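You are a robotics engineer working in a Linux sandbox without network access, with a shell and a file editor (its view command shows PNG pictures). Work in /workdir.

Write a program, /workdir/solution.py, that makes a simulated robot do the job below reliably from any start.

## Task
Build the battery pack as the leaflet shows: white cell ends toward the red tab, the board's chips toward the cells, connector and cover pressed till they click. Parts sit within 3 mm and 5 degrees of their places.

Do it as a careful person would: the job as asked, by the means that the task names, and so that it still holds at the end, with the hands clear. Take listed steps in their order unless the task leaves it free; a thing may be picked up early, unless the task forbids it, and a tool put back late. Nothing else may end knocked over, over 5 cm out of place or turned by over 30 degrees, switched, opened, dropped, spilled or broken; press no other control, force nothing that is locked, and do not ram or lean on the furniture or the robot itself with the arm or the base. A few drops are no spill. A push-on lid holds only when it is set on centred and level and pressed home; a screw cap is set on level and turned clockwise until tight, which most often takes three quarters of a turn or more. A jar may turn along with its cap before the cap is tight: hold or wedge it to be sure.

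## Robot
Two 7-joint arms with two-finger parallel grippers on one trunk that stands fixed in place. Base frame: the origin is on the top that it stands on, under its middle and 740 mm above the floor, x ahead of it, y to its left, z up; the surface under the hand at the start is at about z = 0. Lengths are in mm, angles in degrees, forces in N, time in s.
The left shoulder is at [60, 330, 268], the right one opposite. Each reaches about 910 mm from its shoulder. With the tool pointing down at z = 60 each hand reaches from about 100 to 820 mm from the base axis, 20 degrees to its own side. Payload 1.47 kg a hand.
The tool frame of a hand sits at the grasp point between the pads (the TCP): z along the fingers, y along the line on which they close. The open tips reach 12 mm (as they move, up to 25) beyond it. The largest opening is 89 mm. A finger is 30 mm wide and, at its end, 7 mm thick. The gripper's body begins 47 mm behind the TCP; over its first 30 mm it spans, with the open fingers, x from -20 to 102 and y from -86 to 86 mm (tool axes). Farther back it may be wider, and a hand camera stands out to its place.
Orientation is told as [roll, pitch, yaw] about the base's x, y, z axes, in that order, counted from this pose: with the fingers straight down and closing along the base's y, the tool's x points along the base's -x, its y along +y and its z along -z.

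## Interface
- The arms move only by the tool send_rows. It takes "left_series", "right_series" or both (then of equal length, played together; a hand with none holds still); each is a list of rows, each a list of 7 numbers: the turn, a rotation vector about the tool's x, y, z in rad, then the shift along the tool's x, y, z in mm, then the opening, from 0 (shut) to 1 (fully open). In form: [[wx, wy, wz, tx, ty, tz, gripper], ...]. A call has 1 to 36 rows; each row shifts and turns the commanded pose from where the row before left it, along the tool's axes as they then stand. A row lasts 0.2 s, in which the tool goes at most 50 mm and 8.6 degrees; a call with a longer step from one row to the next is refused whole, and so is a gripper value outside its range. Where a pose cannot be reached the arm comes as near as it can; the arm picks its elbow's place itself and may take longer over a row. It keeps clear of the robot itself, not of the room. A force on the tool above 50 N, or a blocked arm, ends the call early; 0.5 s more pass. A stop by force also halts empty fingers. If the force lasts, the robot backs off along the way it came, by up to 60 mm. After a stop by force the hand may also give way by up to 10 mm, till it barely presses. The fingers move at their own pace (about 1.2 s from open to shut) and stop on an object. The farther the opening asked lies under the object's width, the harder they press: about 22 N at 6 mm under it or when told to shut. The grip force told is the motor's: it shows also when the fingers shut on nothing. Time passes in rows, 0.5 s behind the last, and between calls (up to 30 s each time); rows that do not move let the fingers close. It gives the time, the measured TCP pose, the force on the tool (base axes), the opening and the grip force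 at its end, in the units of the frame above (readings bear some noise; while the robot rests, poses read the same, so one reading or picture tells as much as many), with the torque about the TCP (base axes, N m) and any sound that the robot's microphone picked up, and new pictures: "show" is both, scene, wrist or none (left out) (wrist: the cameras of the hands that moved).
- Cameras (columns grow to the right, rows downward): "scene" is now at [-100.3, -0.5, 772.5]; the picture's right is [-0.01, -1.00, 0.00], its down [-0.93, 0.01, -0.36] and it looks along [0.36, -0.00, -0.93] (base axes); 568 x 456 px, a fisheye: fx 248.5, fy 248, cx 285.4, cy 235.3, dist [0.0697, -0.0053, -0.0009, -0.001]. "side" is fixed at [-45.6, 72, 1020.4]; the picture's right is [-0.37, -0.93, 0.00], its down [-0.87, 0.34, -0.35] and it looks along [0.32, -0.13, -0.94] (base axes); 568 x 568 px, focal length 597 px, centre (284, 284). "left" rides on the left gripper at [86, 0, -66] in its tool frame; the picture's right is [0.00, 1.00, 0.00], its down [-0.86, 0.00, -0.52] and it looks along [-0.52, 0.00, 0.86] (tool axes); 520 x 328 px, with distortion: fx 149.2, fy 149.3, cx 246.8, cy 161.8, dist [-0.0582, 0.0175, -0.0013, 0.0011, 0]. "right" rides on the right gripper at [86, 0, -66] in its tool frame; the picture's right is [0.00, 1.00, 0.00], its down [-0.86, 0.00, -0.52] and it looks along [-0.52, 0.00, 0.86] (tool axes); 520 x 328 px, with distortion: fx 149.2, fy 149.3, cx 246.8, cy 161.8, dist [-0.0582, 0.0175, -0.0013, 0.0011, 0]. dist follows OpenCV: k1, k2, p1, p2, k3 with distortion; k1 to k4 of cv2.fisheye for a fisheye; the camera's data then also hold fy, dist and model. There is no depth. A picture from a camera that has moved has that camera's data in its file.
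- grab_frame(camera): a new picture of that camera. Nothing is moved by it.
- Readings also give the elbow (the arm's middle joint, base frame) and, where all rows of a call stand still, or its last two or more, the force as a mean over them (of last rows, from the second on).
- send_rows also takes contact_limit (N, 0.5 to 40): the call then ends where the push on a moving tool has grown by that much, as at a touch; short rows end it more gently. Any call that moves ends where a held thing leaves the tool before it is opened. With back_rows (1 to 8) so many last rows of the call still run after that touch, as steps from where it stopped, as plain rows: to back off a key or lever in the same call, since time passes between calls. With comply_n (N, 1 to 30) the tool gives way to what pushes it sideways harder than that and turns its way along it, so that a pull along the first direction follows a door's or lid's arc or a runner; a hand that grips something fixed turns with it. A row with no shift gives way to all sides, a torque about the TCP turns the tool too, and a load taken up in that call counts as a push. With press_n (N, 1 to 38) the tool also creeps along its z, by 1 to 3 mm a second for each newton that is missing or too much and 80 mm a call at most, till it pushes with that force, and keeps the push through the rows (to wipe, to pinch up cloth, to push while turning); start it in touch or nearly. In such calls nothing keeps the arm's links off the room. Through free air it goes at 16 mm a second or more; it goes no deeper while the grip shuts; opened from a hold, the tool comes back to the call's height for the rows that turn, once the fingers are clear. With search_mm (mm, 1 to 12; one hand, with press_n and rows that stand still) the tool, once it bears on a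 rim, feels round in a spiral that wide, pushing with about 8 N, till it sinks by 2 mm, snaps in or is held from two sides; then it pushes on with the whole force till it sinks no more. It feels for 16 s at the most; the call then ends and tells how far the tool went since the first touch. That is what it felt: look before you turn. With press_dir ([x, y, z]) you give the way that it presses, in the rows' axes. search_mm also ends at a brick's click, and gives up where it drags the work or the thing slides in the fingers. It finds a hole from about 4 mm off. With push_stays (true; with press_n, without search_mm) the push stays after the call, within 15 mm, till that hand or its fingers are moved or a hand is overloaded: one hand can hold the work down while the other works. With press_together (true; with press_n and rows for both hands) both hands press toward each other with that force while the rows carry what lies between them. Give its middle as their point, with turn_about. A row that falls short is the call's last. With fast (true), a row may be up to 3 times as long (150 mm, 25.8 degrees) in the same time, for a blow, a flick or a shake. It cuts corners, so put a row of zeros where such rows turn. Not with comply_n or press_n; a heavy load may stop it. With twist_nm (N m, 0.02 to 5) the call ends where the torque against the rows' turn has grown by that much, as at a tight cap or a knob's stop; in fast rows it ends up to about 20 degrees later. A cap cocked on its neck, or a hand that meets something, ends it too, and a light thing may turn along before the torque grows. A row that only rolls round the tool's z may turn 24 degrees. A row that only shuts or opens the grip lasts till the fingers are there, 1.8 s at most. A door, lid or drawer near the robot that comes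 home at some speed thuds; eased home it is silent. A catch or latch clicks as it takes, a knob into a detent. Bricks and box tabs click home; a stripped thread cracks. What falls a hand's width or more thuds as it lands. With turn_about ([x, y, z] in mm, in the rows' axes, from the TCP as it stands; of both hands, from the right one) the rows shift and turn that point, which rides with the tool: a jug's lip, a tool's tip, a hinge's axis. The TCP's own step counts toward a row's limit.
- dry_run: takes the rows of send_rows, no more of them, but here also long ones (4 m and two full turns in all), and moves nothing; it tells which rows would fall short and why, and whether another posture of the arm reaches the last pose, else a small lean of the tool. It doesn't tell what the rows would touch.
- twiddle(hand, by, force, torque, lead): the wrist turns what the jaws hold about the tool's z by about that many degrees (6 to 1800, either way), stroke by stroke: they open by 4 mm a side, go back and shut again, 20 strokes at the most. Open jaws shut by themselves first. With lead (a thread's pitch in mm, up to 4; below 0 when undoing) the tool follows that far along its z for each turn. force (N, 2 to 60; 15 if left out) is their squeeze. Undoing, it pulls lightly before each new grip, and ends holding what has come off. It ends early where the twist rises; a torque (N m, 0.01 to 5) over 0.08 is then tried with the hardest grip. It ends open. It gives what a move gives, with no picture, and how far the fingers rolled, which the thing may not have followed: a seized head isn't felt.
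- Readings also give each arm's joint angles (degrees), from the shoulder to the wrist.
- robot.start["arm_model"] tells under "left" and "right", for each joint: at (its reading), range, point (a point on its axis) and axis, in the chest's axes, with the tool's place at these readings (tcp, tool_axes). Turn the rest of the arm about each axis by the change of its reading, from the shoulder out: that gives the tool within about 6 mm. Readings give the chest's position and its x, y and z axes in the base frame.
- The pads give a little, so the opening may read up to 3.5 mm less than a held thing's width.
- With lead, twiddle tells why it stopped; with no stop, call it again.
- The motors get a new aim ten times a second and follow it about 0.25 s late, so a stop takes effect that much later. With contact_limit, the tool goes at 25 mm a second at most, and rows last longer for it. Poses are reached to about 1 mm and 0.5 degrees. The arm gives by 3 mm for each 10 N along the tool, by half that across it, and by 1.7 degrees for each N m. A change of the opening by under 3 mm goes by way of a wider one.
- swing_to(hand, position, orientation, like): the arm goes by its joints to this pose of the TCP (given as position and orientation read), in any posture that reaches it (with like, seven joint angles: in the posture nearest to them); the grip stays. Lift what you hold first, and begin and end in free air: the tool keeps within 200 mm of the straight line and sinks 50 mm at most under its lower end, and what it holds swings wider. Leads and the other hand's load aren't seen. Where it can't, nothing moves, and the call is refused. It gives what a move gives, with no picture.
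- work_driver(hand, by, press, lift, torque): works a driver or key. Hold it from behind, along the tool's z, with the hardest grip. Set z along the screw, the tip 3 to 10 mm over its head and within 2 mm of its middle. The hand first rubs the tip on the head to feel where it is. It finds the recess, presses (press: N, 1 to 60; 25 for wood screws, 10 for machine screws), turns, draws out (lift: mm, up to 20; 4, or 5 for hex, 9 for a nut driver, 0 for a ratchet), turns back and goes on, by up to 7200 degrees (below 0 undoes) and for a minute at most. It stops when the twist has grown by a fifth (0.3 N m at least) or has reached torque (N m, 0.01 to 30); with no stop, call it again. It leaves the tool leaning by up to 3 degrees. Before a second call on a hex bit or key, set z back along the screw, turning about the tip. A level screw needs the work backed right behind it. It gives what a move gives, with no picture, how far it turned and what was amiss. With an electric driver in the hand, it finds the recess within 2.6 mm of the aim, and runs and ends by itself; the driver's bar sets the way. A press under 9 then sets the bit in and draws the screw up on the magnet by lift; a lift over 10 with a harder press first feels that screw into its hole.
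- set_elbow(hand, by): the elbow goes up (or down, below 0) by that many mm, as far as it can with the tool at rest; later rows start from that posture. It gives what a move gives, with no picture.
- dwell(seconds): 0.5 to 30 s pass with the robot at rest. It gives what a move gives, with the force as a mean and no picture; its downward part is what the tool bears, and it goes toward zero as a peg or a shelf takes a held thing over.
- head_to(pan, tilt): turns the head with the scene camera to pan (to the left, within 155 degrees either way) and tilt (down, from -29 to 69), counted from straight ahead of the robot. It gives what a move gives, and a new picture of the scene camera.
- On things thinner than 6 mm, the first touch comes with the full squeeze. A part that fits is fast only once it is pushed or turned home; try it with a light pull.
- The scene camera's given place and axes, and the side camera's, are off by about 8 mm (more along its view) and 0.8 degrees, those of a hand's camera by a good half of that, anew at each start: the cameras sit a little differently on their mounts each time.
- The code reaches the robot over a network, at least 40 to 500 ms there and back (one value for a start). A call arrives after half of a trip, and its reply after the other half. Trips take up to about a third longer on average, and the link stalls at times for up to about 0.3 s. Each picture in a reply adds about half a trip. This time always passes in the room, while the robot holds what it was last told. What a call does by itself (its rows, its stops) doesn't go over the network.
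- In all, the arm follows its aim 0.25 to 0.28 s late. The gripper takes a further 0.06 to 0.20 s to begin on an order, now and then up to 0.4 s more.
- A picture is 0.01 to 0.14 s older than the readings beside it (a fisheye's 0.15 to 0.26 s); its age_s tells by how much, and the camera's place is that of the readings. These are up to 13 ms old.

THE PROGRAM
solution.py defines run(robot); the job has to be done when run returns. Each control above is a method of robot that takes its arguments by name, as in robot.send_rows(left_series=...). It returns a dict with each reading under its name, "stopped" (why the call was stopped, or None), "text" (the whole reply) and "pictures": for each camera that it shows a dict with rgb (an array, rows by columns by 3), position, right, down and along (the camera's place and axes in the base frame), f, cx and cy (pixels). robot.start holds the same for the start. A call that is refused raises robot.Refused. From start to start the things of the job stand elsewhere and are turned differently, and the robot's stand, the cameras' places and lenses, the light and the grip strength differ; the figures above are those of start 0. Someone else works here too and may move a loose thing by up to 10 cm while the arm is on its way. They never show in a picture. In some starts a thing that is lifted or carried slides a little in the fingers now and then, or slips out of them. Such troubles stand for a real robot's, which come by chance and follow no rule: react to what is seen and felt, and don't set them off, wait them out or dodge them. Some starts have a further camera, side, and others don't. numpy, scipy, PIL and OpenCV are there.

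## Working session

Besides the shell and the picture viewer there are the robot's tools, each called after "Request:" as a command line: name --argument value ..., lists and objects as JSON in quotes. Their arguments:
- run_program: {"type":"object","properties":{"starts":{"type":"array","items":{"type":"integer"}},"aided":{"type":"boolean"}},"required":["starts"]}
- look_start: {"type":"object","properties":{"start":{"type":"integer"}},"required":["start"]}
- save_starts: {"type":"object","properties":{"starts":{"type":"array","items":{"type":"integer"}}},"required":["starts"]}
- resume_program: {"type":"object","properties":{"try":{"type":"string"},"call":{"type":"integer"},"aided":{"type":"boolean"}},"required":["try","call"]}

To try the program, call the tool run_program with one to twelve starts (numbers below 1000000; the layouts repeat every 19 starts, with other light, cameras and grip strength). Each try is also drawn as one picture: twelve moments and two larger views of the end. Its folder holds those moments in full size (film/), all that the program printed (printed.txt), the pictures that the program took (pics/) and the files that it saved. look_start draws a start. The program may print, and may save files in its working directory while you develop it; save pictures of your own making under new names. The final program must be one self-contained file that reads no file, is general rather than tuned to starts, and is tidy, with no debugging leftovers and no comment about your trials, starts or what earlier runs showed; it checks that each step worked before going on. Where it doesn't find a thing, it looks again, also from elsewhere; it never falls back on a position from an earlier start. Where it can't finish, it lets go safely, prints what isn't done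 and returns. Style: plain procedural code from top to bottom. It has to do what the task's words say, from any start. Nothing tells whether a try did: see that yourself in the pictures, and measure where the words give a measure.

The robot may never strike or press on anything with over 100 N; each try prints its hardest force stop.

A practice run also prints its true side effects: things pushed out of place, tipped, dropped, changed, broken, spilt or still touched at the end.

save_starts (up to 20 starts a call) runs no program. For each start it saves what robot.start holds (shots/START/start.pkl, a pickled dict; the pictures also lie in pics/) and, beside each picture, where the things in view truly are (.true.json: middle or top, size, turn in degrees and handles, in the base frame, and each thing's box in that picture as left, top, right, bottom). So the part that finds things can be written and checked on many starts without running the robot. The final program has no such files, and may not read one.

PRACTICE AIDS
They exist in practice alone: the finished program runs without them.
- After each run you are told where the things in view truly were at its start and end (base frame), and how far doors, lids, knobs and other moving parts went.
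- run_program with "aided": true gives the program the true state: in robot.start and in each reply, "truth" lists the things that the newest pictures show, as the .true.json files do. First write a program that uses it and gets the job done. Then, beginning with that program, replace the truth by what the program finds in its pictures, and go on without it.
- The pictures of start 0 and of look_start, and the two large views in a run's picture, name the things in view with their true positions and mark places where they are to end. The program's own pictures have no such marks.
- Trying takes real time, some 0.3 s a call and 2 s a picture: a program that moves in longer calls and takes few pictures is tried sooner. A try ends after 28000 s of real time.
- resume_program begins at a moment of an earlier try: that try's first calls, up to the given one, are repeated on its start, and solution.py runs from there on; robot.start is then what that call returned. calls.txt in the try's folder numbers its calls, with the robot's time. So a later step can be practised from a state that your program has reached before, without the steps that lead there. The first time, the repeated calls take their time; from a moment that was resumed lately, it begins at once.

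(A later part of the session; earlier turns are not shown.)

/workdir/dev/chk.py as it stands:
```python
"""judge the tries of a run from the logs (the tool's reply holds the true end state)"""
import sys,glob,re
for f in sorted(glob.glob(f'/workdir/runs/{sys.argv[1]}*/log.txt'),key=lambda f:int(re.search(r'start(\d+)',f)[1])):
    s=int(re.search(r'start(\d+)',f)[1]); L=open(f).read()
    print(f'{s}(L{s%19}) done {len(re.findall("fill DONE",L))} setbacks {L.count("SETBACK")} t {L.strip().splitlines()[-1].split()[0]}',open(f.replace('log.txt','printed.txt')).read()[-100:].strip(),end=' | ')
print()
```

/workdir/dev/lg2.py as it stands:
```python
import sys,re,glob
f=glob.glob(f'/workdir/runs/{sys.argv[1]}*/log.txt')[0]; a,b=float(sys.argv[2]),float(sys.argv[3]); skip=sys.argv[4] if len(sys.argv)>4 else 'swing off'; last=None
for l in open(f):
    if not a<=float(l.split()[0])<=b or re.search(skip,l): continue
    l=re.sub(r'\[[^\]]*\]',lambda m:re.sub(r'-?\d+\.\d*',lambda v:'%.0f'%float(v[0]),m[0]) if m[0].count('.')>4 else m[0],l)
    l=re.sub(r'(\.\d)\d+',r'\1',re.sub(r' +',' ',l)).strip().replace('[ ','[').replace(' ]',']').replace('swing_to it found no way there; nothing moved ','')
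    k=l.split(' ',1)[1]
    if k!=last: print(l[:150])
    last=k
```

Request:
run_program --starts '[225,226,209,210,211,212,213,214,215,216,217,218]'

```text
start 225: the program ran to its end; ended at 676 s after 381 calls; force stops 0; side effects: none; picture: runs/037_start225/film.png
truly, at the start (base frame, mm): battery shell middle [364.0, 10.0, 6.0], turned -96.0 degrees; battery cell middle [205.0, 106.0, 9.0], turned -11.0 degrees; battery cell middle [289.0, 436.0, 9.0], turned 116.0 degrees; battery cell middle [212.0, 231.0, 9.0], turned -94.0 degrees; battery cell middle [169.0, -16.0, 9.0], turned 76.0 degrees; battery cell middle [485.0, 235.0, 9.0], turned -92.0 degrees; battery cell middle [440.0, 382.0, 9.0], turned 46.0 degrees; contact plate middle [366.0, -185.0, 13.0], turned -94.0 degrees; contact plate middle [363.0, -225.0, 13.0], turned -94.0 degrees; contact plate middle [361.0, -265.0, 13.0], turned -94.0 degrees; contact plate middle [358.0, -305.0, 13.0], turned -94.0 degrees; protection board middle [427.0, -250.0, 13.0], turned -94.0 degrees; connector block middle [236.0, -347.0, 8.0], turned -117.0 degrees; battery cover middle [472.0, -3.0, 10.0], turned -91.0 degrees; slotted plate holder middle [387.0, -247.0, 5.0], turned -94.0 degrees; leaflet middle [629.0, -8.0, 133.0], turned -90.0 degrees
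truly, at the end (base frame, mm): battery shell middle [367.0, 8.0, 6.0], turned -95.0 degrees; battery cell middle [372.0, 90.0, 12.0], turned -95.0 degrees; battery cell middle [358.0, -56.0, 12.0], turned -96.0 degrees; battery cell middle [350.0, 93.0, 12.0], turned -95.0 degrees; battery cell middle [365.0, 17.0, 12.0], turned -95.0 degrees; battery cell middle [337.0, -54.0, 12.0], turned -95.0 degrees; battery cell middle [343.0, 19.0, 12.0], turned -95.0 degrees; contact plate middle [365.0, 129.0, 12.0], turned -95.0 degrees; contact plate middle [358.0, 55.0, 12.0], turned 85.0 degrees; contact plate middle [351.0, -19.0, 12.0], turned 85.0 degrees; contact plate middle [345.0, -92.0, 12.0], turned 85.0 degrees; protection board middle [378.0, 16.0, 12.0], turned -95.0 degrees; connector block middle [390.0, -45.0, 11.0], turned -95.0 degrees; battery cover middle [356.0, 18.0, 16.0], turned 85.0 degrees

start 226: the program ran to its end; ended at 663 s after 439 calls; force stops 0; side effects: none; picture: runs/037_start226/film.png
truly, at the start (base frame, mm): battery shell middle [323.0, 15.0, 6.0], turned -91.0 degrees; battery cell middle [72.0, 131.0, 9.0], turned -35.0 degrees; battery cell middle [110.0, 419.0, 9.0], turned 177.0 degrees; battery cell middle [537.0, 372.0, 9.0], turned -2.0 degrees; battery cell middle [116.0, 68.0, 9.0], turned 11.0 degrees; battery cell middle [222.0, 74.0, 9.0], turned -86.0 degrees; battery cell middle [455.0, 349.0, 9.0], turned 58.0 degrees; contact plate middle [235.0, -164.0, 13.0], turned -119.0 degrees; contact plate middle [215.0, -199.0, 13.0], turned -119.0 degrees; contact plate middle [196.0, -234.0, 13.0], turned -119.0 degrees; contact plate middle [177.0, -269.0, 13.0], turned -119.0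 degrees; protection board middle [263.0, -248.0, 13.0], turned -119.0 degrees; connector block middle [149.0, -50.0, 8.0], turned -156.0 degrees; battery cover middle [410.0, 36.0, 10.0], turned -89.0 degrees; leaflet middle [565.0, 51.0, 133.0], turned -90.0 degrees; ribbed cell holder middle [320.0, 302.0, 4.0], turned -90.0 degrees
truly, at the end (base frame, mm): battery shell middle [324.0, 17.0, 6.0], turned -91.0 degrees; battery cell middle [320.0, -48.0, 12.0], turned -91.0 degrees; battery cell middle [299.0, -48.0, 12.0], turned -91.0 degrees; battery cell middle [324.0, 99.0, 12.0], turned -91.0 degrees; battery cell middle [300.0, 27.0, 12.0], turned -91.0 degrees; battery cell middle [322.0, 26.0, 12.0], turned -91.0 degrees; battery cell middle [302.0, 100.0, 12.0], turned -91.0 degrees; contact plate middle [312.0, 63.0, 12.0], turned 88.0 degrees; contact plate middle [309.0, -11.0, 12.0], turned -91.0 degrees; contact plate middle [314.0, 137.0, 12.0], turned -91.0 degrees; contact plate middle [308.0, -85.0, 12.0], turned -91.0 degrees; protection board middle [335.0, 26.0, 12.0], turned -91.0 degrees; connector block middle [350.0, -35.0, 11.0], turned 89.0 degrees; battery cover middle [313.0, 26.0, 16.0], turned -91.0 degrees

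start 209: the program ran to its end; ended at 541 s after 179 calls; force stops 0; side effects: none; picture: runs/037_start209/film.png
truly, at the start (base frame, mm): battery shell middle [148.0, -144.0, 6.0], turned 6.0 degrees; battery cell middle [495.0, 131.0, 9.0], turned 122.0 degrees; battery cell middle [368.0, -108.0, 9.0], turned -176.0 degrees; battery cell middle [173.0, 16.0, 9.0], turned 141.0 degrees; battery cell middle [254.0, 53.0, 9.0], turned 57.0 degrees; battery cell middle [320.0, -15.0, 9.0], turned 100.0 degrees; battery cell middle [539.0, 158.0, 9.0], turned 167.0 degrees; contact plate middle [346.0, -334.0, 13.0], turned -97.0 degrees; contact plate middle [341.0, -373.0, 13.0], turned -97.0 degrees; contact plate middle [336.0, -413.0, 13.0], turned -97.0 degrees; contact plate middle [331.0, -453.0, 13.0], turned -97.0 degrees; protection board middle [403.0, -401.0, 13.0], turned -97.0 degrees; connector block middle [381.0, -246.0, 8.0], turned 38.0 degrees; battery cover middle [465.0, -108.0, 10.0], turned -90.0 degrees; leaflet middle [610.0, -89.0, 133.0], turned -91.0 degrees; slotted plate holder middle [364.0, -396.0, 5.0], turned -97.0 degrees
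truly, at the end (base frame, mm): battery shell middle [148.0, -144.0, 6.0], turned 6.0 degrees; battery cell middle [495.0, 131.0, 9.0], turned 122.0 degrees; battery cell middle [368.0, -108.0, 9.0], turned -176.0 degrees; battery cell middle [173.0, 16.0, 9.0], turned 141.0 degrees; battery cell middle [254.0, 53.0, 9.0], turned 57.0 degrees; battery cell middle [320.0, -15.0, 9.0], turned 100.0 degrees; battery cell middle [539.0, 158.0, 9.0], turned 167.0 degrees; contact plate middle [346.0, -334.0, 13.0], turned -97.0 degrees; contact plate middle [341.0, -373.0, 13.0], turned -97.0 degrees; contact plate middle [336.0, -413.0, 13.0], turned -97.0 degrees; contact plate middle [331.0, -453.0, 13.0], turned -97.0 degrees; protection board middle [403.0, -401.0, 13.0], turned -97.0 degrees; connector block middle [381.0, -246.0, 8.0], turned 38.0 degrees; battery cover middle [465.0, -108.0, 10.0], turned -90.0 degrees
Stopped: the shell is not where it was last seen. Not built in: plate, plate, plate, plate, board, cell, cell, cell, cell, cell, cell, connector, cover

start 210: the program ran to its end; ended at 820 s after 473 calls; force stops 0; side effects: none; picture: runs/037_start210/film.png
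truly, at the start (base frame, mm): battery shell middle [304.0, -126.0, 6.0], turned -99.0 degrees; battery cell middle [112.0, 15.0, 9.0], turned -136.0 degrees; battery cell middle [196.0, 256.0, 9.0], turned 138.0 degrees; battery cell middle [402.0, 320.0, 9.0], turned 152.0 degrees; battery cell middle [161.0, 142.0, 9.0], turned -149.0 degrees; battery cell middle [436.0, 32.0, 9.0], turned 170.0 degrees; battery cell middle [468.0, 118.0, 9.0], turned 101.0 degrees; contact plate middle [360.0, -307.0, 13.0], turned -95.0 degrees; contact plate middle [356.0, -347.0, 13.0], turned -95.0 degrees; contact plate middle [353.0, -387.0, 13.0], turned -95.0 degrees; contact plate middle [350.0, -427.0, 13.0], turned -95.0 degrees; protection board middle [419.0, -372.0, 13.0], turned -95.0 degrees; connector block middle [232.0, -399.0, 8.0], turned -148.0 degrees; battery cover middle [431.0, -138.0, 10.0], turned -93.0 degrees; leaflet middle [579.0, -108.0, 133.0], turned -90.0 degrees; slotted plate holder middle [380.0, -369.0, 5.0], turned -95.0 degrees
truly, at the end (base frame, mm): battery shell middle [254.0, -83.0, 6.0], turned -74.0 degrees; battery cell middle [228.0, -82.0, 12.0], turned -74.0 degrees; battery cell middle [248.0, -153.0, 12.0], turned -74.0 degrees; battery cell middle [208.0, -11.0, 12.0], turned -74.0 degrees; battery cell middle [229.0, -5.0, 12.0], turned -74.0 degrees; battery cell middle [250.0, -75.0, 12.0], turned -74.0 degrees; battery cell middle [270.0, -147.0, 12.0], turned -74.0 degrees; contact plate middle [229.0, -43.0, 12.0], turned -74.0 degrees; contact plate middle [270.0, -185.0, 12.0], turned -75.0 degrees; contact plate middle [249.0, -114.0, 12.0], turned -74.0 degrees; contact plate middle [209.0, 28.0, 12.0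], turned 106.0 degrees; protection board middle [262.0, -72.0, 12.0], turned -74.0 degrees; connector block middle [295.0, -125.0, 11.0], turned 106.0 degrees; battery cover middle [241.0, -78.0, 16.0], turned -74.0 degrees

start 211: the program ran to its end; ended at 672 s after 426 calls; force stops 0; side effects: none; picture: runs/037_start211/film.png
truly, at the start (base frame, mm): battery shell middle [372.0, -119.0, 6.0], turned -96.0 degrees; battery cell middle [221.0, -78.0, 9.0], turned 46.0 degrees; battery cell middle [250.0, 43.0, 9.0], turned -56.0 degrees; battery cell middle [190.0, 220.0, 9.0], turned 45.0 degrees; battery cell middle [488.0, 162.0, 9.0], turned 4.0 degrees; battery cell middle [480.0, 291.0, 9.0], turned 172.0 degrees; battery cell middle [293.0, 341.0, 9.0], turned -32.0 degrees; contact plate middle [373.0, -343.0, 13.0], turned -124.0 degrees; contact plate middle [351.0, -376.0, 13.0], turned -124.0 degrees; contact plate middle [329.0, -409.0, 13.0], turned -124.0 degrees; contact plate middle [307.0, -443.0, 13.0], turned -124.0 degrees; protection board middle [394.0, -429.0, 13.0], turned -124.0 degrees; connector block middle [276.0, -198.0, 8.0], turned -123.0 degrees; battery cover middle [472.0, -97.0, 10.0], turned -92.0 degrees; ribbed cell holder middle [370.0, 152.0, 4.0], turned -90.0 degrees; leaflet middle [622.0, -126.0, 133.0], turned -88.0 degrees
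truly, at the end (base frame, mm): battery shell middle [373.0, -119.0, 6.0], turned -96.0 degrees; battery cell middle [349.0, -109.0, 12.0], turned -96.0 degrees; battery cell middle [378.0, -36.0, 12.0], turned -96.0 degrees; battery cell middle [357.0, -35.0, 12.0], turned -96.0 degrees; battery cell middle [372.0, -110.0, 12.0], turned -96.0 degrees; battery cell middle [365.0, -183.0, 12.0], turned -95.0 degrees; battery cell middle [343.0, -182.0, 12.0], turned -96.0 degrees; contact plate middle [371.0, 1.0, 12.0], turned -96.0 degrees; contact plate middle [364.0, -72.0, 12.0], turned 84.0 degrees; contact plate middle [357.0, -146.0, 12.0], turned -95.0 degrees; contact plate middle [350.0, -219.0, 12.0], turned -96.0 degrees; protection board middle [385.0, -111.0, 12.0], turned -96.0 degrees; connector block middle [396.0, -173.0, 11.0], turned -96.0 degrees; battery cover middle [363.0, -109.0, 16.0], turned -95.0 degrees

start 212: the program ran to its end; ended at 776 s after 439 calls; force stops 0; side effects: none; picture: runs/037_start212/film.png
truly, at the start (base frame, mm): battery shell middle [373.0, 4.0, 6.0], turned -94.0 degrees; battery cell middle [376.0, 186.0, 9.0], turned 174.0 degrees; battery cell middle [238.0, 154.0, 9.0], turned -108.0 degrees; battery cell middle [634.0, 347.0, 9.0], turned 134.0 degrees; battery cell middle [400.0, 433.0, 9.0], turned 55.0 degrees; battery cell middle [295.0, 37.0, 9.0], turned 83.0 degrees; battery cell middle [528.0, 318.0, 9.0], turned -172.0 degrees; contact plate middle [287.0, -195.0, 13.0], turned -108.0 degrees; contact plate middle [275.0, -233.0, 13.0], turned -108.0 degrees; contact plate middle [262.0, -271.0, 13.0], turned -108.0 degrees; contact plate middle [250.0, -309.0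, 13.0], turned -108.0 degrees; protection board middle [330.0, -272.0, 13.0], turned -108.0 degrees; connector block middle [539.0, -230.0, 8.0], turned -50.0 degrees; battery cover middle [470.0, 42.0, 10.0], turned -92.0 degrees; leaflet middle [618.0, 30.0, 133.0], turned -91.0 degrees; ribbed cell holder middle [370.0, 302.0, 4.0], turned -90.0 degrees
truly, at the end (base frame, mm): battery shell middle [376.0, 5.0, 6.0], turned -94.0 degrees; battery cell middle [353.0, 14.0, 12.0], turned -94.0 degrees; battery cell middle [371.0, -61.0, 12.0], turned -94.0 degrees; battery cell middle [348.0, -60.0, 12.0], turned -94.0 degrees; battery cell middle [357.0, 88.0, 12.0], turned -94.0 degrees; battery cell middle [379.0, 86.0, 12.0], turned -94.0 degrees; battery cell middle [375.0, 14.0, 12.0], turned -94.0 degrees; contact plate middle [362.0, -23.0, 12.0], turned -94.0 degrees; contact plate middle [371.0, 124.0, 12.0], turned 87.0 degrees; contact plate middle [366.0, 51.0, 12.0], turned -93.0 degrees; contact plate middle [356.0, -97.0, 12.0], turned 86.0 degrees; protection board middle [387.0, 13.0, 12.0], turned -94.0 degrees; connector block middle [401.0, -49.0, 11.0], turned 87.0 degrees; battery cover middle [366.0, 14.0, 16.0], turned -94.0 degrees

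start 213: the program ran to its end; ended at 581 s after 374 calls; force stops 0; side effects: none; picture: runs/037_start213/film.png
truly, at the start (base frame, mm): battery shell middle [352.0, 16.0, 6.0], turned -95.0 degrees; battery cell middle [154.0, 198.0, 9.0], turned -122.0 degrees; battery cell middle [229.0, 140.0, 9.0], turned 91.0 degrees; battery cell middle [503.0, 311.0, 9.0], turned -170.0 degrees; battery cell middle [486.0, 163.0, 9.0], turned -138.0 degrees; battery cell middle [254.0, 22.0, 9.0], turned 8.0 degrees; battery cell middle [418.0, 207.0, 13.0], turned -90.0 degrees; contact plate middle [257.0, -245.0, 13.0], turned -97.0 degrees; contact plate middle [252.0, -285.0, 13.0], turned -97.0 degrees; contact plate middle [247.0, -325.0, 13.0], turned -97.0 degrees; contact plate middle [242.0, -364.0, 13.0], turned -97.0 degrees; protection board middle [314.0, -313.0, 13.0], turned -97.0 degrees; connector block middle [189.0, -94.0, 8.0], turned 109.0 degrees; battery cover middle [472.0, -11.0, 10.0], turned -93.0 degrees; ribbed cell holder middle [370.0, 252.0, 4.0], turned -90.0 degrees; leaflet middle [629.0, -8.0, 133.0], turned -90.0 degrees
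truly, at the end (base frame, mm): battery shell middle [352.0, 16.0, 6.0], turned -95.0 degrees; battery cell middle [329.0, 26.0, 12.0], turned -95.0 degrees; battery cell middle [357.0, 98.0, 12.0], turned -95.0 degrees; battery cell middle [345.0, -49.0, 12.0], turned -95.0 degrees; battery cell middle [323.0, -48.0, 12.0], turned -95.0 degrees; battery cell middle [335.0, 100.0, 12.0], turned -95.0 degrees; battery cell middle [351.0, 24.0, 12.0], turned -95.0 degrees; contact plate middle [343.0, 62.0, 12.0], turned 85.0 degrees; contact plate middle [350.0, 136.0, 12.0], turned -95.0 degrees; contact plate middle [337.0, -11.0, 12.0], turned -95.0 degrees; contact plate middle [331.0, -85.0, 12.0], turned -95.0 degrees; protection board middle [364.0, 23.0, 12.0], turned -95.0 degrees; connector block middle [376.0, -38.0, 11.0], turned -94.0 degrees; battery cover middle [342.0, 25.0, 16.0], turned -95.0 degrees

start 214: the program ran to its end; ended at 718 s after 408 calls; force stops 0; side effects: none; picture: runs/037_start214/film.png
truly, at the start (base frame, mm): battery shell middle [265.0, -27.0, 6.0], turned -93.0 degrees; battery cell middle [166.0, 116.0, 9.0], turned -50.0 degrees; battery cell middle [384.0, 279.0, 9.0], turned -34.0 degrees; battery cell middle [309.0, 347.0, 12.0], turned 51.0 degrees; battery cell middle [164.0, 0.0, 9.0], turned 61.0 degrees; battery cell middle [76.0, 182.0, 9.0], turned 75.0 degrees; battery cell middle [15.0, 159.0, 9.0], turned 81.0 degrees; contact plate middle [248.0, -239.0, 13.0], turned -88.0 degrees; contact plate middle [249.0, -279.0, 13.0], turned -88.0 degrees; contact plate middle [251.0, -319.0, 13.0], turned -88.0 degrees; contact plate middle [252.0, -359.0, 13.0], turned -88.0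 degrees; protection board middle [315.0, -297.0, 13.0], turned -88.0 degrees; connector block middle [18.0, -118.0, 8.0], turned -145.0 degrees; battery cover middle [356.0, -18.0, 10.0], turned -89.0 degrees; leaflet middle [516.0, -32.0, 133.0], turned -88.0 degrees; ribbed cell holder middle [270.0, 252.0, 4.0], turned -90.0 degrees
truly, at the end (base frame, mm): battery shell middle [268.0, -26.0, 6.0], turned -92.0 degrees; battery cell middle [246.0, 57.0, 12.0], turned -92.0 degrees; battery cell middle [268.0, 56.0, 12.0], turned -92.0 degrees; battery cell middle [245.0, -16.0, 12.0], turned -92.0 degrees; battery cell middle [266.0, -17.0, 12.0], turned -92.0 degrees; battery cell middle [264.0, -91.0, 12.0], turned -92.0 degrees; battery cell middle [243.0, -90.0, 12.0], turned -92.0 degrees; contact plate middle [257.0, 20.0, 12.0], turned 89.0 degrees; contact plate middle [260.0, 94.0, 12.0], turned 89.0 degrees; contact plate middle [254.0, -54.0, 12.0], turned 89.0 degrees; contact plate middle [252.0, -127.0, 12.0], turned -92.0 degrees; protection board middle [279.0, -17.0, 12.0], turned -92.0 degrees; connector block middle [295.0, -78.0, 11.0], turned -92.0 degrees; battery cover middle [258.0, -17.0, 16.0], turned -92.0 degrees

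start 215: the program ran to its end; ended at 796 s after 512 calls; force stops 0; side effects: none; picture: runs/037_start215/film.png
truly, at the start (base frame, mm): battery shell middle [351.0, -24.0, 6.0], turned -87.0 degrees; battery cell middle [368.0, 413.0, 9.0], turned -58.0 degrees; battery cell middle [254.0, -71.0, 9.0], turned -81.0 degrees; battery cell middle [218.0, 123.0, 9.0], turned 96.0 degrees; battery cell middle [431.0, 225.0, 12.0], turned 135.0 degrees; battery cell middle [285.0, 333.0, 12.0], turned -29.0 degrees; battery cell middle [135.0, 197.0, 9.0], turned -134.0 degrees; contact plate middle [329.0, -224.0, 13.0], turned -87.0 degrees; contact plate middle [332.0, -264.0, 13.0], turned -87.0 degrees; contact plate middle [334.0, -304.0, 13.0], turned -87.0 degrees; contact plate middle [337.0, -344.0, 13.0], turned -87.0 degrees; protection board middle [398.0, -280.0, 13.0], turned -87.0 degrees; connector block middle [164.0, -173.0, 8.0], turned 142.0 degrees; battery cover middle [440.0, -52.0, 10.0], turned -89.0 degrees; leaflet middle [617.0, 15.0, 133.0], turned -88.0 degrees; slotted plate holder middle [358.0, -282.0, 5.0], turned -87.0 degrees
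truly, at the end (base frame, mm): battery shell middle [352.0, -23.0, 6.0], turned -87.0 degrees; battery cell middle [327.0, -16.0, 12.0], turned -87.0 degrees; battery cell middle [324.0, 58.0, 12.0], turned -88.0 degrees; battery cell middle [346.0, 59.0, 12.0], turned -87.0 degrees; battery cell middle [350.0, -15.0, 12.0], turned -87.0 degrees; battery cell middle [353.0, -87.0, 12.0], turned -87.0 degrees; battery cell middle [331.0, -89.0, 12.0], turned -87.0 degrees; contact plate middle [333.0, 96.0, 12.0], turned -87.0 degrees; contact plate middle [337.0, 22.0, 12.0], turned -87.0 degrees; contact plate middle [340.0, -51.0, 12.0], turned 93.0 degrees; contact plate middle [344.0, -125.0, 12.0], turned -87.0 degrees; protection board middle [362.0, -13.0, 12.0], turned -87.0 degrees; connector block middle [382.0, -73.0, 11.0], turned 93.0 degrees; battery cover middle [341.0, -15.0, 16.0], turned -87.0 degrees

start 216: the program ran to its end; ended at 862 s after 430 calls; force stops 0; side effects: none; picture: runs/037_start216/film.png
truly, at the start (base frame, mm): battery shell middle [201.0, -67.0, 6.0], turned -90.0 degrees; battery cell middle [98.0, -7.0, 9.0], turned 11.0 degrees; battery cell middle [63.0, -165.0, 9.0], turned -35.0 degrees; battery cell middle [315.0, 364.0, 9.0], turned 153.0 degrees; battery cell middle [202.0, 81.0, 9.0], turned -157.0 degrees; battery cell middle [377.0, 201.0, 9.0], turned -28.0 degrees; battery cell middle [7.0, 99.0, 9.0], turned -129.0 degrees; contact plate middle [213.0, -291.0, 13.0], turned -76.0 degrees; contact plate middle [223.0, -330.0, 13.0], turned -76.0 degrees; contact plate middle [233.0, -369.0, 13.0], turned -76.0 degrees; contact plate middle [242.0, -407.0, 13.0], turned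 -76.0 degrees; protection board middle [291.0, -333.0, 13.0], turned -76.0 degrees; connector block middle [120.0, 78.0, 8.0], turned 156.0 degrees; battery cover middle [298.0, -99.0, 10.0], turned -94.0 degrees; leaflet middle [468.0, -111.0, 133.0], turned -92.0 degrees; ribbed cell holder middle [220.0, 202.0, 4.0], turned -90.0 degrees
truly, at the end (base frame, mm): battery shell middle [202.0, -69.0, 6.0], turned -90.0 degrees; battery cell middle [200.0, -134.0, 12.0], turned -90.0 degrees; battery cell middle [201.0, -60.0, 12.0], turned -90.0 degrees; battery cell middle [179.0, 13.0, 12.0], turned -90.0 degrees; battery cell middle [178.0, -60.0, 12.0], turned -90.0 degrees; battery cell middle [200.0, 14.0, 12.0], turned -90.0 degrees; battery cell middle [178.0, -134.0, 12.0], turned -90.0 degrees; contact plate middle [189.0, 51.0, 12.0], turned -90.0 degrees; contact plate middle [190.0, -23.0, 12.0], turned 90.0 degrees; contact plate middle [189.0, -97.0, 12.0], turned -90.0 degrees; contact plate middle [189.0, -171.0, 12.0], turned -90.0 degrees; protection board middle [213.0, -60.0, 12.0], turned -90.0 degrees; connector block middle [230.0, -120.0, 11.0], turned 90.0 degrees; battery cover middle [191.0, -60.0, 16.0], turned -90.0 degrees

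start 217: the program ran to its end; ended at 955 s after 569 calls; force stops 0; side effects: none; picture: runs/037_start217/film.png
truly, at the start (base frame, mm): battery shell middle [318.0, -9.0, 6.0], turned -86.0 degrees; battery cell middle [202.0, 217.0, 9.0], turned 79.0 degrees; battery cell middle [398.0, 392.0, 9.0], turned -96.0 degrees; battery cell middle [440.0, 209.0, 9.0], turned -106.0 degrees; battery cell middle [111.0, 72.0, 9.0], turned -38.0 degrees; battery cell middle [503.0, 349.0, 9.0], turned -35.0 degrees; battery cell middle [201.0, -75.0, 9.0], turned -5.0 degrees; contact plate middle [332.0, -237.0, 13.0], turned -109.0 degrees; contact plate middle [319.0, -274.0, 13.0], turned -109.0 degrees; contact plate middle [306.0, -312.0, 13.0], turned -109.0 degrees; contact plate middle [293.0, -350.0, 13.0], turned -109.0 degrees; protection board middle [374.0, -314.0, 13.0], turned -109.0 degrees; connector block middle [208.0, -242.0, 8.0], turned -60.0 degrees; battery cover middle [418.0, 9.0, 10.0], turned -86.0 degrees; leaflet middle [570.0, -61.0, 133.0], turned -91.0 degrees; slotted plate holder middle [336.0, -301.0, 5.0], turned -109.0 degrees
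truly, at the end (base frame, mm): battery shell middle [321.0, -9.0, 6.0], turned -85.0 degrees; battery cell middle [311.0, 74.0, 12.0], turned -85.0 degrees; battery cell middle [324.0, -74.0, 12.0], turned -85.0 degrees; battery cell middle [317.0, -1.0, 12.0], turned -86.0 degrees; battery cell middle [302.0, -76.0, 12.0], turned -85.0 degrees; battery cell middle [295.0, -3.0, 12.0], turned -85.0 degrees; battery cell middle [290.0, 71.0, 12.0], turned -86.0 degrees; contact plate middle [299.0, 109.0, 12.0], turned -85.0 degrees; contact plate middle [304.0, 36.0, 12.0], turned -86.0 degrees; contact plate middle [310.0, -38.0, 12.0], turned -85.0 degrees; contact plate middle [315.0, -111.0, 12.0], turned -85.0 degrees; protection board middle [331.0, 1.0, 12.0], turned -85.0 degrees; connector block middle [352.0, -58.0, 11.0], turned -85.0 degrees; battery cover middle [309.0, -1.0, 16.0], turned 94.0 degrees

start 218: the program ran to its end; ended at 1352 s after 725 calls; force stops 0; side effects: none; picture: runs/037_start218/film.png
truly, at the start (base frame, mm): battery shell middle [336.0, 34.0, 6.0], turned -90.0 degrees; battery cell middle [378.0, 210.0, 13.0], turned -112.0 degrees; battery cell middle [227.0, 151.0, 9.0], turned -74.0 degrees; battery cell middle [310.0, 470.0, 9.0], turned -59.0 degrees; battery cell middle [176.0, 251.0, 9.0], turned -147.0 degrees; battery cell middle [258.0, 378.0, 9.0], turned 101.0 degrees; battery cell middle [526.0, 277.0, 9.0], turned -71.0 degrees; contact plate middle [288.0, -169.0, 13.0], turned -73.0 degrees; contact plate middle [300.0, -207.0, 13.0], turned -73.0 degrees; contact plate middle [312.0, -245.0, 13.0], turned -73.0 degrees; contact plate middle [323.0, -284.0, 13.0],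 turned -73.0 degrees; protection board middle [368.0, -207.0, 13.0], turned -73.0 degrees; connector block middle [479.0, -363.0, 8.0], turned 159.0 degrees; battery cover middle [457.0, 29.0, 10.0], turned -86.0 degrees; ribbed cell holder middle [370.0, 302.0, 4.0], turned -90.0 degrees; leaflet middle [619.0, -9.0, 133.0], turned -90.0 degrees
truly, at the end (base frame, mm): battery shell middle [339.0, 33.0, 6.0], turned -90.0 degrees; battery cell middle [337.0, 115.0, 12.0], turned -90.0 degrees; battery cell middle [336.0, 42.0, 12.0], turned -90.0 degrees; battery cell middle [314.0, 115.0, 12.0], turned -90.0 degrees; battery cell middle [337.0, -32.0, 12.0], turned -90.0 degrees; battery cell middle [314.0, -32.0, 12.0], turned -90.0 degrees; battery cell middle [315.0, 42.0, 12.0], turned -90.0 degrees; contact plate middle [326.0, 4.0, 12.0], turned -90.0 degrees; contact plate middle [326.0, 152.0, 12.0], turned 90.0 degrees; contact plate middle [326.0, 78.0, 12.0], turned -90.0 degrees; contact plate middle [326.0, -69.0, 12.0], turned 90.0 degrees; protection board middle [349.0, 42.0, 12.0], turned -90.0 degrees; connector block middle [367.0, -19.0, 11.0], turned -90.0 degrees; battery cover middle [328.0, 41.0, 16.0], turned -90.0 degrees
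```

```bash
cd /workdir/dev; python3 chk.py 037; python3 lg2.py 037_start209 0 200 "swing off|heard" | cut -c1-170 | head -60
```

```text
209(L0) done 0 setbacks 20 t 538.9 t built in: plate, plate, plate, plate, board, cell, cell, cell, cell, cell, cell, connector, cover | 210(L1) done 13 setbacks 1 t 817.4  | 211(L2) done 13 setbacks 2 t 669.5  | 212(L3) done 13 setbacks 4 t 773.6  | 213(L4) done 13 setbacks 0 t 579.1  | 214(L5) done 13 setbacks 3 t 715.0  | 215(L6) done 13 setbacks 6 t 793.4  | 216(L7) done 13 setbacks 0 t 859.4  | 217(L8) done 13 setbacks 6 t 952.3  | 218(L9) done 13 setbacks 15 t 1348.9  | 225(L16) done 13 setbacks 0 t 673.8  | 226(L17) done 13 setbacks 4 t 661.1  | 
1.4 measure_table {'back': -72, 'front': 680, 'right': -692, 'left': 508}
8.8 measure_table {'back': -72, 'front': 684, 'right': -688, 'left': 508}
8.8 fit #4 leaflet (491.6 -77.4 0.0|-2.0) d (3.6 10.6 0.0|-2.0) [61] 72
8.8 fit #4 shell (123.3 -143.1 6.0|5.7) d (3.4 0.4 0.0|-2.3) [90] 62
8.8 fit #4 cover (442.4 -99.1 9.5|89.9) d (1.0 1.6 0.0|-2.1) [50] 48
8.8 fit #4 holder (340.9 -381.8 2.0|-97.5) d (-1.8 -3.3 0.0|-1.5) [79] 143
8.8 fit #4 rack (351.7 160.4 2.0|89.6) d (0.4 0.4 0.0|1.6) [96] 186
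25.9 fit #5 shell (137.0 -158.4 6.0|6.0) d (12.0 -16.6 0.0|0.2) [97] 68
25.9 search {} sh(137,-158)
30.3 fit #6 cover (460.4 -107.4 9.5|90.1) d (-8.3 -18.1 0.0|0.2) [98] 70
30.3 fit #6 holder (359.9 -397.2 2.0|-96.9) d (12.7 20.8 0.0|0.5) [100] 65
30.3 fit #6 rack (365.1 152.9 2.0|90.2) d (-7.4 -13.5 0.0|0.6) [97] 98
30.3 fit #6 cell (363.4 -107.4 9.0|-175.7) d (-3.4 -0.6 0.0|4.3) [100] 22
30.3 fit #6 cell (314.5 -15.5 9.0|100.0) d (-3.5 -0.1 0.0|4.0) [98] 19
30.3 fit #6 cell (247.9 53.0 9.0|58.3) d (-1.9 1.4 0.0|-1.7) [72] 23
30.3 fit #6 cell (170.5 13.4 9.0|140.9) d (-10.8 0.3 0.0|-3.1) [93] 14
30.3 fit #6 cell (490.4 131.3 9.0|124.2) d (-8.1 -0.5 0.0|4.2) [96] 9
30.3 fit #6 cell (497.2 121.3 9.0|-55.7) d (-3.7 -13.3 0.0|-31.7) [96] 9
30.3 fit #6 connector (376.7 -245.9 8.0|38.2) d (3.5 0.1 0.0|2.2) [98] 12
50.5 fit #9 cell (172.6 11.5 9.0|141.4) d (-0.8 0.1 0.0|-2.6) [100] 23
58.9 fit #10 cell (165.5 20.4 9.0|141.5) d (6.2 -0.9 0.0|-2.5) [65] 11
58.9 fit #10 cell (245.1 54.1 9.0|54.9) d (-0.4 0.8 0.0|-5.1) [91] 23
58.9 fit #10 cell (310.5 -9.4 9.0|106.1) d (4.3 -2.9 0.0|10.1) [71] 7
71.8 fit #12 cell (535.5 170.3 9.0|161.4) d (2.5 0.2 0.0|-6.6) [62] 16
71.8 fit #12 cell (492.3 144.3 9.0|117.4) d (7.3 0.1 0.0|-2.6) [58] 8
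71.8 search {} sh(137,-158) co(460,-107) ho(360,-397) ra(365,153) ce(363,-107) ce(310,-9) ce(245,54) ce(166,20) ce(492,144) co(377,-246) ce(536,170)
71.8 pick shell left cost 0.8 grip 0.0 (137.0 -158.4 6.0|6.0) [69 17 12 122 -6 41 -89]
82.8 fit #13 shell (141.5 -154.6 6.0|6.9) d (4.9 3.3 0.0|0.9) [32] 32
82.8 SETBACK the shell is not where it was last seen #13
92.4 fit #14 shell (140.2 -159.8 6.0|5.9) d (0.3 0.6 0.0|-2.1) [98] 77
92.4 search {} sh(140,-160)
92.4 search {} co(460,-107) ho(360,-397) ra(365,153) ce(363,-107) ce(310,-9) ce(245,54) ce(166,20) ce(492,144) co(377,-246) ce(536,170) sh(140,-160)
92.4 pick shell left cost 1.4 grip 0.0 (140.2 -159.8 6.0|5.9) [81 17 -0 122 0 41 -93]
106.6 fit #15 shell (141.8 -154.6 6.0|6.8) d (2.1 4.9 0.0|0.9) [34] 31
106.6 SETBACK the shell is not where it was last seen #15
116.3 fit #16 shell (140.5 -160.0 6.0|5.9) d (0.7 1.7 0.0|-2.1) [96] 75
116.3 search {} sh(141,-160)
116.3 search {} co(460,-107) ho(360,-397) ra(365,153) ce(363,-107) ce(310,-9) ce(245,54) ce(166,20) ce(492,144) co(377,-246) ce(536,170) sh(141,-160)
116.3 pick shell left cost 1.4 grip 0.0 (140.5 -160.0 6.0|5.9) [81 17 0 122 0 41 -93]
130.7 fit #17 shell (141.8 -154.7 6.0|6.9) d (1.9 5.1 0.0|1.0) [32] 32
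130.7 SETBACK the shell is not where it was last seen #17
139.7 fit #18 shell (140.3 -159.9 6.0|5.9) d (0.6 2.0 0.0|-2.1) [96] 77
139.7 search {} sh(140,-160)
139.7 search {} co(460,-107) ho(360,-397) ra(365,153) ce(363,-107) ce(310,-9) ce(245,54) ce(166,20) ce(492,144) co(377,-246) ce(536,170) sh(140,-160)
139.7 pick shell left cost 1.4 grip 0.0 (140.3 -159.9 6.0|5.9) [81 17 0 122 -0 41 86]
154.6 fit #19 shell (142.5 -157.2 6.0|5.9) d (2.4 2.5 0.0|0.0) [34] 13
154.6 SETBACK the shell is not where it was last seen #19
163.5 fit #20 shell (140.2 -159.6 6.0|5.9) d (0.5 2.2 0.0|-2.1) [96] 77
163.5 search {} sh(140,-160)
163.5 search {} co(460,-107) ho(360,-397) ra(365,153) ce(363,-107) ce(310,-9) ce(245,54) ce(166,20) ce(492,144) co(377,-246) ce(536,170) sh(140,-160)
163.5 pick shell left cost 1.4 grip 0.0 (140.2 -159.6 6.0|5.9) [81 17 0 122 -0 41 87]
176.4 fit #21 shell (142.1 -157.3 6.0|5.9) d (2.1 2.2 0.0|-0.1) [33] 12
176.4 SETBACK the shell is not where it was last seen #21
185.3 fit #22 shell (140.4 -159.7 6.0|5.9) d (0.7 1.9 0.0|-2.1) [96] 74
185.3 search {} sh(140,-160)
185.3 search {} co(460,-107) ho(360,-397) ra(365,153) ce(363,-107) ce(310,-9) ce(245,54) ce(166,20) ce(492,144) co(377,-246) ce(536,170) sh(140,-160)
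185.3 pick shell left cost 1.4 grip 0.0 (140.4 -159.7 6.0|5.9) [81 17 -0 122 0 41 -93]
```

View /workdir/runs/037_start209/film.png

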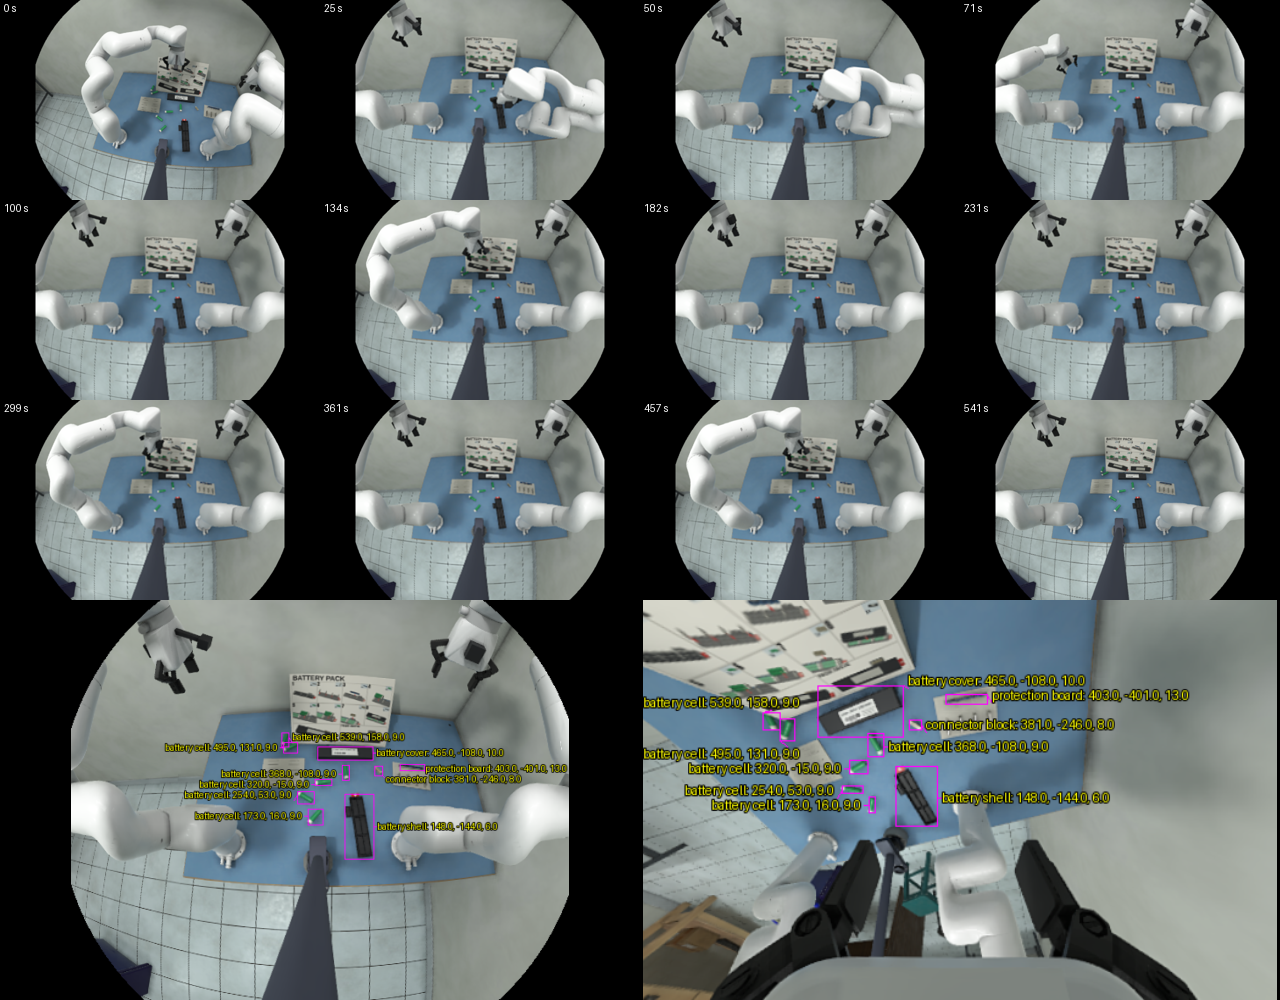

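```bash
cd /workdir/dev; for s in 210 211 212 214 215 217 218 226; do echo "== $s"; grep -E "SETBACK|REFUSED|STOP|no travel|lift_off|settle|inspect|shove|set_down" ../runs/037_start$s/log.txt | cut -c1-130 | head -28; done
```

```text
== 210
  48.9 SETBACK the shell is not where it was last seen #13
 121.9 set_down (220.0 -80.0 24.5|-73.4)
 180.1 set_down (240.0 -80.0 24.5|106.1)
 657.1 set_down (200.0 160.0 30.5|-42.5)
 715.3 set_down (263.4 -344.9 30.2|-55.5)
== 211
 153.7 SETBACK the plate slipped from the hand #30
 153.7   no travel right [  44.6   10.7    2.3  131.1   -0.9   38.2 -126.8] [  46.8   10.7    0.   131.1   -0.    38.2 -127.6] [14
 163.6 SETBACK the plate is not where it was last seen #31
 186.7 set_down (280.6 -119.2 27.8|53.9)
 195.3 lift_off plate (391.2 -44.9 13.5|144.0) True
 221.8 inspect plate (284.2 -124.0 1.5|144.0) -> [('plate', '(279.8 -120.3 9.0|147.6)', None)]
== 212
 284.7   STOP stopped in row 1 (left hand): the held thing left the tool; the commanded pose is now the measured one
 284.7 SETBACK the plate slipped from the hand #39
 299.0 set_down (199.3 -179.8 31.7|-17.7)
 519.5 SETBACK the fingers did not get down to the cell #62
 527.9 SETBACK the cell lies otherwise than it seemed #63
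 538.0 SETBACK the fingers did not get down to the cell #64
== 214
 379.7 SETBACK the fingers did not get down to the cell #44
 422.2 SETBACK the cell is not where it was last seen #50
 497.4 SETBACK the cell lies otherwise than it seemed #61
 625.6 REFUSED swing_to it found no way there; nothing moved [ 47.5 -74.2  67.1 171.8  65.2  77.5  19.4] [ 44.  -80.6  58.7 168.4 
== 215
 223.3 SETBACK the plate slipped from the hand #36
 223.3   no travel left [  52.2   13.5    1.3  127.2   -0.5   39.1 -123.5] [  53.6   13.6    0.   127.    -0.    39.4 -123.6] [174
 233.2 SETBACK the plate is not where it was last seen #37
 254.7 set_down (260.2 19.0 27.8|-78.1)
 264.2 lift_off plate (339.5 -46.5 13.5|-168.0) True
 275.4 inspect plate (260.3 17.4 1.5|-168.0) -> [('flat plate', '(260.6 16.9 1.5|-169.9)', None)]
 294.2 SETBACK the plate slipped from the hand #41
 294.2   no travel left [ -1.3  21.6  52.4 117.6  -3.8  63.6  33.3] [-66.7  76.7  85.2 144.   -2.7  32.7  88.2] [135.8 243.3  89. 
 311.9 set_down (260.6 19.2 27.8|-54.1)
 320.2 lift_off plate (336.6 -14.6 13.5|-144.0) True
 331.3 inspect plate (260.6 20.7 1.5|-144.0) -> [('flat plate', '(259.8 19.6 1.5|-141.7)', None)]
 555.9   STOP stopped in row 1 (right hand): the held thing left the tool; the commanded pose is now the measured one
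 555.9 SETBACK the cell slipped from the hand #65
 665.6 REFUSED swing_to it found no way there; nothing moved [ 82.  23.   0. 113.  -0.  44. 126.] [ 47.2   0.5   5.9 144.4  -0.2  
 667.4 REFUSED swing_to it found no way there; nothing moved [ 82.  23.   0. 113.  -0.  44. 126.] [ 62.6  11.9   4.9 128.5  -0.9  
 668.6 REFUSED swing_to it found no way there; nothing moved [ 82.  23.   0. 113.  -0.  44. 126.] [ 72.3  17.5   2.6 120.6  -0.5  
 669.7 REFUSED swing_to it found no way there; nothing moved [ 82.  23.   0. 113.  -0.  44. 126.] [ 75.9  20.2   2.6 117.   -1.3  
 673.4 SETBACK the right hand does not get down #82
 674.2 REFUSED swing_to it found no way there; nothing moved [ 78.7  19.9   3.4 112.   -1.5  48.1 127.1] [ 79.4  24.    2.6 113.5 
 675.4 SETBACK the right arm finds no way #82
 675.4   no travel right [ 79.3  22.    2.7 113.3  -1.4  44.8 126.9] [ 58.9  25.2  24.8 112.6 -14.6  45.2 136.8] [221.3  22.3  50.
== 217
 268.4 SETBACK the plate slipped from the hand #39
 268.4   no travel left [ 59.9  20.9   0.4 115.8  -0.2  43.   64.5] [ 60.   19.2   0.  118.7  -0.   42.   64.7] [111.6 140.3  43.9
 278.6 SETBACK the plate is not where it was last seen #40
 309.4 set_down (259.8 -181.0 27.8|-102.0)
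 318.3 lift_off plate (315.7 -293.4 5.5|-12.0) True
 331.6 inspect plate (259.9 -179.8 1.5|-12.0) -> [('flat plate', '(260.1 -179.8 1.5|-11.2)', None)]
 354.1 REFUSED swing_to it found no way there; nothing moved [128.2   3.3 -63.  132.3  32.5  41.5  70.6] [149.9  31.1 -98.6 150.5 
 357.7 REFUSED swing_to it found no way there; nothing moved [  47.5  -28.6    4.6  163.1  127.8   21.8 -137.5] [124.1   2.6 -58.7
 361.8 SETBACK the plate slipped from the hand #45
 361.8   no travel right [ 85.1 -12.2 -26.6 147.6  80.5  32.2 -33.4] [  47.5  -28.6    4.6  163.1  127.8   21.8 -137.5] [173.3 147
 370.9 REFUSED swing_to it found no way there; nothing moved [ 12.8 -77.8  69.3 170.6  67.7  81.3  81.6] [ 57.2 -38.5   0.2 155.7 
 373.1 REFUSED swing_to it found no way there; nothing moved [ 12.8 -77.8  69.3 170.6  67.7  81.3  81.6] [ 35.9 -57.7  34.1 163.3 
 374.7 REFUSED swing_to it found no way there; nothing moved [ 12.8 -77.8  69.3 170.6  67.7  81.3  81.6] [ 23.4 -68.2  52.3 166.8 
 374.7 REFUSED swing_to it found no way there; nothing moved [ 18.3 -72.9  60.7 168.8  59.3  79.   67.3] [ 23.4 -68.2  52.3 166.8 
 376.9 REFUSED swing_to it found no way there; nothing moved [ 12.8 -77.8  69.3 170.6  67.7  81.3  81.6] [ 29.2 -58.8  51.5 170.4 
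 380.0 inspect plate (151.7 149.4 1.5|60.0) -> [('flat plate', '(152.6 150.0 1.5|58.5)', None)]
 597.3 SETBACK the cell is not where it was last seen #69
 700.2 SETBACK the connector is not where it was last seen #85
 718.7 inspect connector (207.4 -243.6 5.0|120.0) -> []
 733.7 set_down (219.3 -240.4 28.1|-149.9)
 742.1 lift_off connector (207.4 -243.6 5.0|120.0) True
 757.1 inspect connector (219.2 -240.8 5.0|120.0) -> []
 773.2 set_down (219.3 -240.4 28.1|-150.0)
 781.5 lift_off connector (219.2 -240.8 5.0|120.0) True
 798.0 inspect connector (219.2 -241.6 5.0|120.0) -> []
 812.6 set_down (219.3 -240.4 28.1|-149.9)
 820.8 lift_off connector (219.2 -241.6 5.0|120.0) True
 835.7 inspect connector (221.1 -240.4 5.0|120.0) -> [('connector', '(223.5 -236.9 8.0|119.4)', None)]
== 218
 429.8 SETBACK the cell did not drop into its bay #53
 456.2 settle (311.8 120.2 16.0|-87.1) False
 473.9 SETBACK the cell is not where it was last seen #56
 476.4 lift_off cell (311.0 121.1 16.0|-87.1) False
 505.7 settle (311.5 120.1 16.0|-85.5) False
 523.6 SETBACK the cell is not where it was last seen #59
 526.1 lift_off cell (309.5 121.0 16.0|-85.5) False
 554.5 settle (310.3 119.9 16.0|-85.0) False
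 572.6 SETBACK the cell is not where it was last seen #62
 575.1 lift_off cell (309.4 120.3 16.0|-85.0) False
 603.3 settle (310.5 119.9 16.0|-85.1) False
 621.8 SETBACK the cell is not where it was last seen #65
 624.2 lift_off cell (309.5 118.1 16.0|-85.1) False
 653.3 settle (309.8 119.9 16.0|-84.9) False
 670.6 SETBACK the cell is not where it was last seen #68
 673.1 lift_off cell (309.0 118.6 16.0|-84.9) False
 701.8 settle (309.9 118.7 16.0|-85.1) False
 719.8 SETBACK the cell is not where it was last seen #71
 722.2 lift_off cell (308.0 119.5 16.0|-85.1) False
 750.8 settle (309.6 119.1 16.0|-84.8) False
 768.3 SETBACK the cell is not where it was last seen #74
 770.8 lift_off cell (307.9 117.9 16.0|-84.8) False
 798.9 settle (309.0 118.8 16.0|-84.2) False
 817.1 SETBACK the cell is not where it was last seen #77
 819.5 lift_off cell (309.8 117.7 16.0|-84.2) False
 819.5 SETBACK no cell came to hand #77
 847.9 settle (309.7 118.9 16.0|-84.1) False
 865.1 SETBACK the cell is not where it was last seen #80
== 226
 368.3 SETBACK the fingers did not get down to the cell #50
 375.8 SETBACK the cell is not where it was last seen #51
 475.9 REFUSED swing_to it found no way there; nothing moved [ 66.9  21.4  19.3 115.4   1.   57.2  30.9] [ 32.   -1.8  10.9 105.1 
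 477.0 REFUSED swing_to it found no way there; nothing moved [ 66.9  21.4  19.3 115.4   1.   57.2  30.9] [ 49.4  10.1  15.5 109.9 
 478.7 REFUSED swing_to it found no way there; nothing moved [ 66.9  21.4  19.3 115.4   1.   57.2  30.9] [ 58.3  15.6  17.3 112.8 
 478.7 SETBACK the right arm finds no way #66
 478.7   no travel right [ 58.3  15.6  17.3 112.8   0.6  63.9  32.8] [ 66.9  21.4  19.3 115.4   1.   57.2  30.9] [176.7  73.5 112.
 516.4 REFUSED swing_to it found no way there; nothing moved [-124.1  -51.9   58.1  170.1   39.    84.9  -22.8] [   0.5  -25.2   -
 518.4 REFUSED swing_to it found no way there; nothing moved [-124.1  -51.9   58.1  170.1   39.    84.9  -22.8] [-57.4 -37.   26.1
 519.8 REFUSED swing_to it found no way there; nothing moved [-124.1  -51.9   58.1  170.1   39.    84.9  -22.8] [-88.6 -42.7  40.2
 520.9 REFUSED swing_to it found no way there; nothing moved [-124.1  -51.9   58.1  170.1   39.    84.9  -22.8] [-104.5  -44.9   4
 520.9 SETBACK the left arm finds no way #71
 520.9   no travel left [-104.5  -44.9   46.9  161.2   31.7   85.5  -31.8] [-124.1  -51.9   58.1  170.1   39.    84.9  -22.8] [320
 537.0 set_down (202.6 200.3 30.1|41.9)
```

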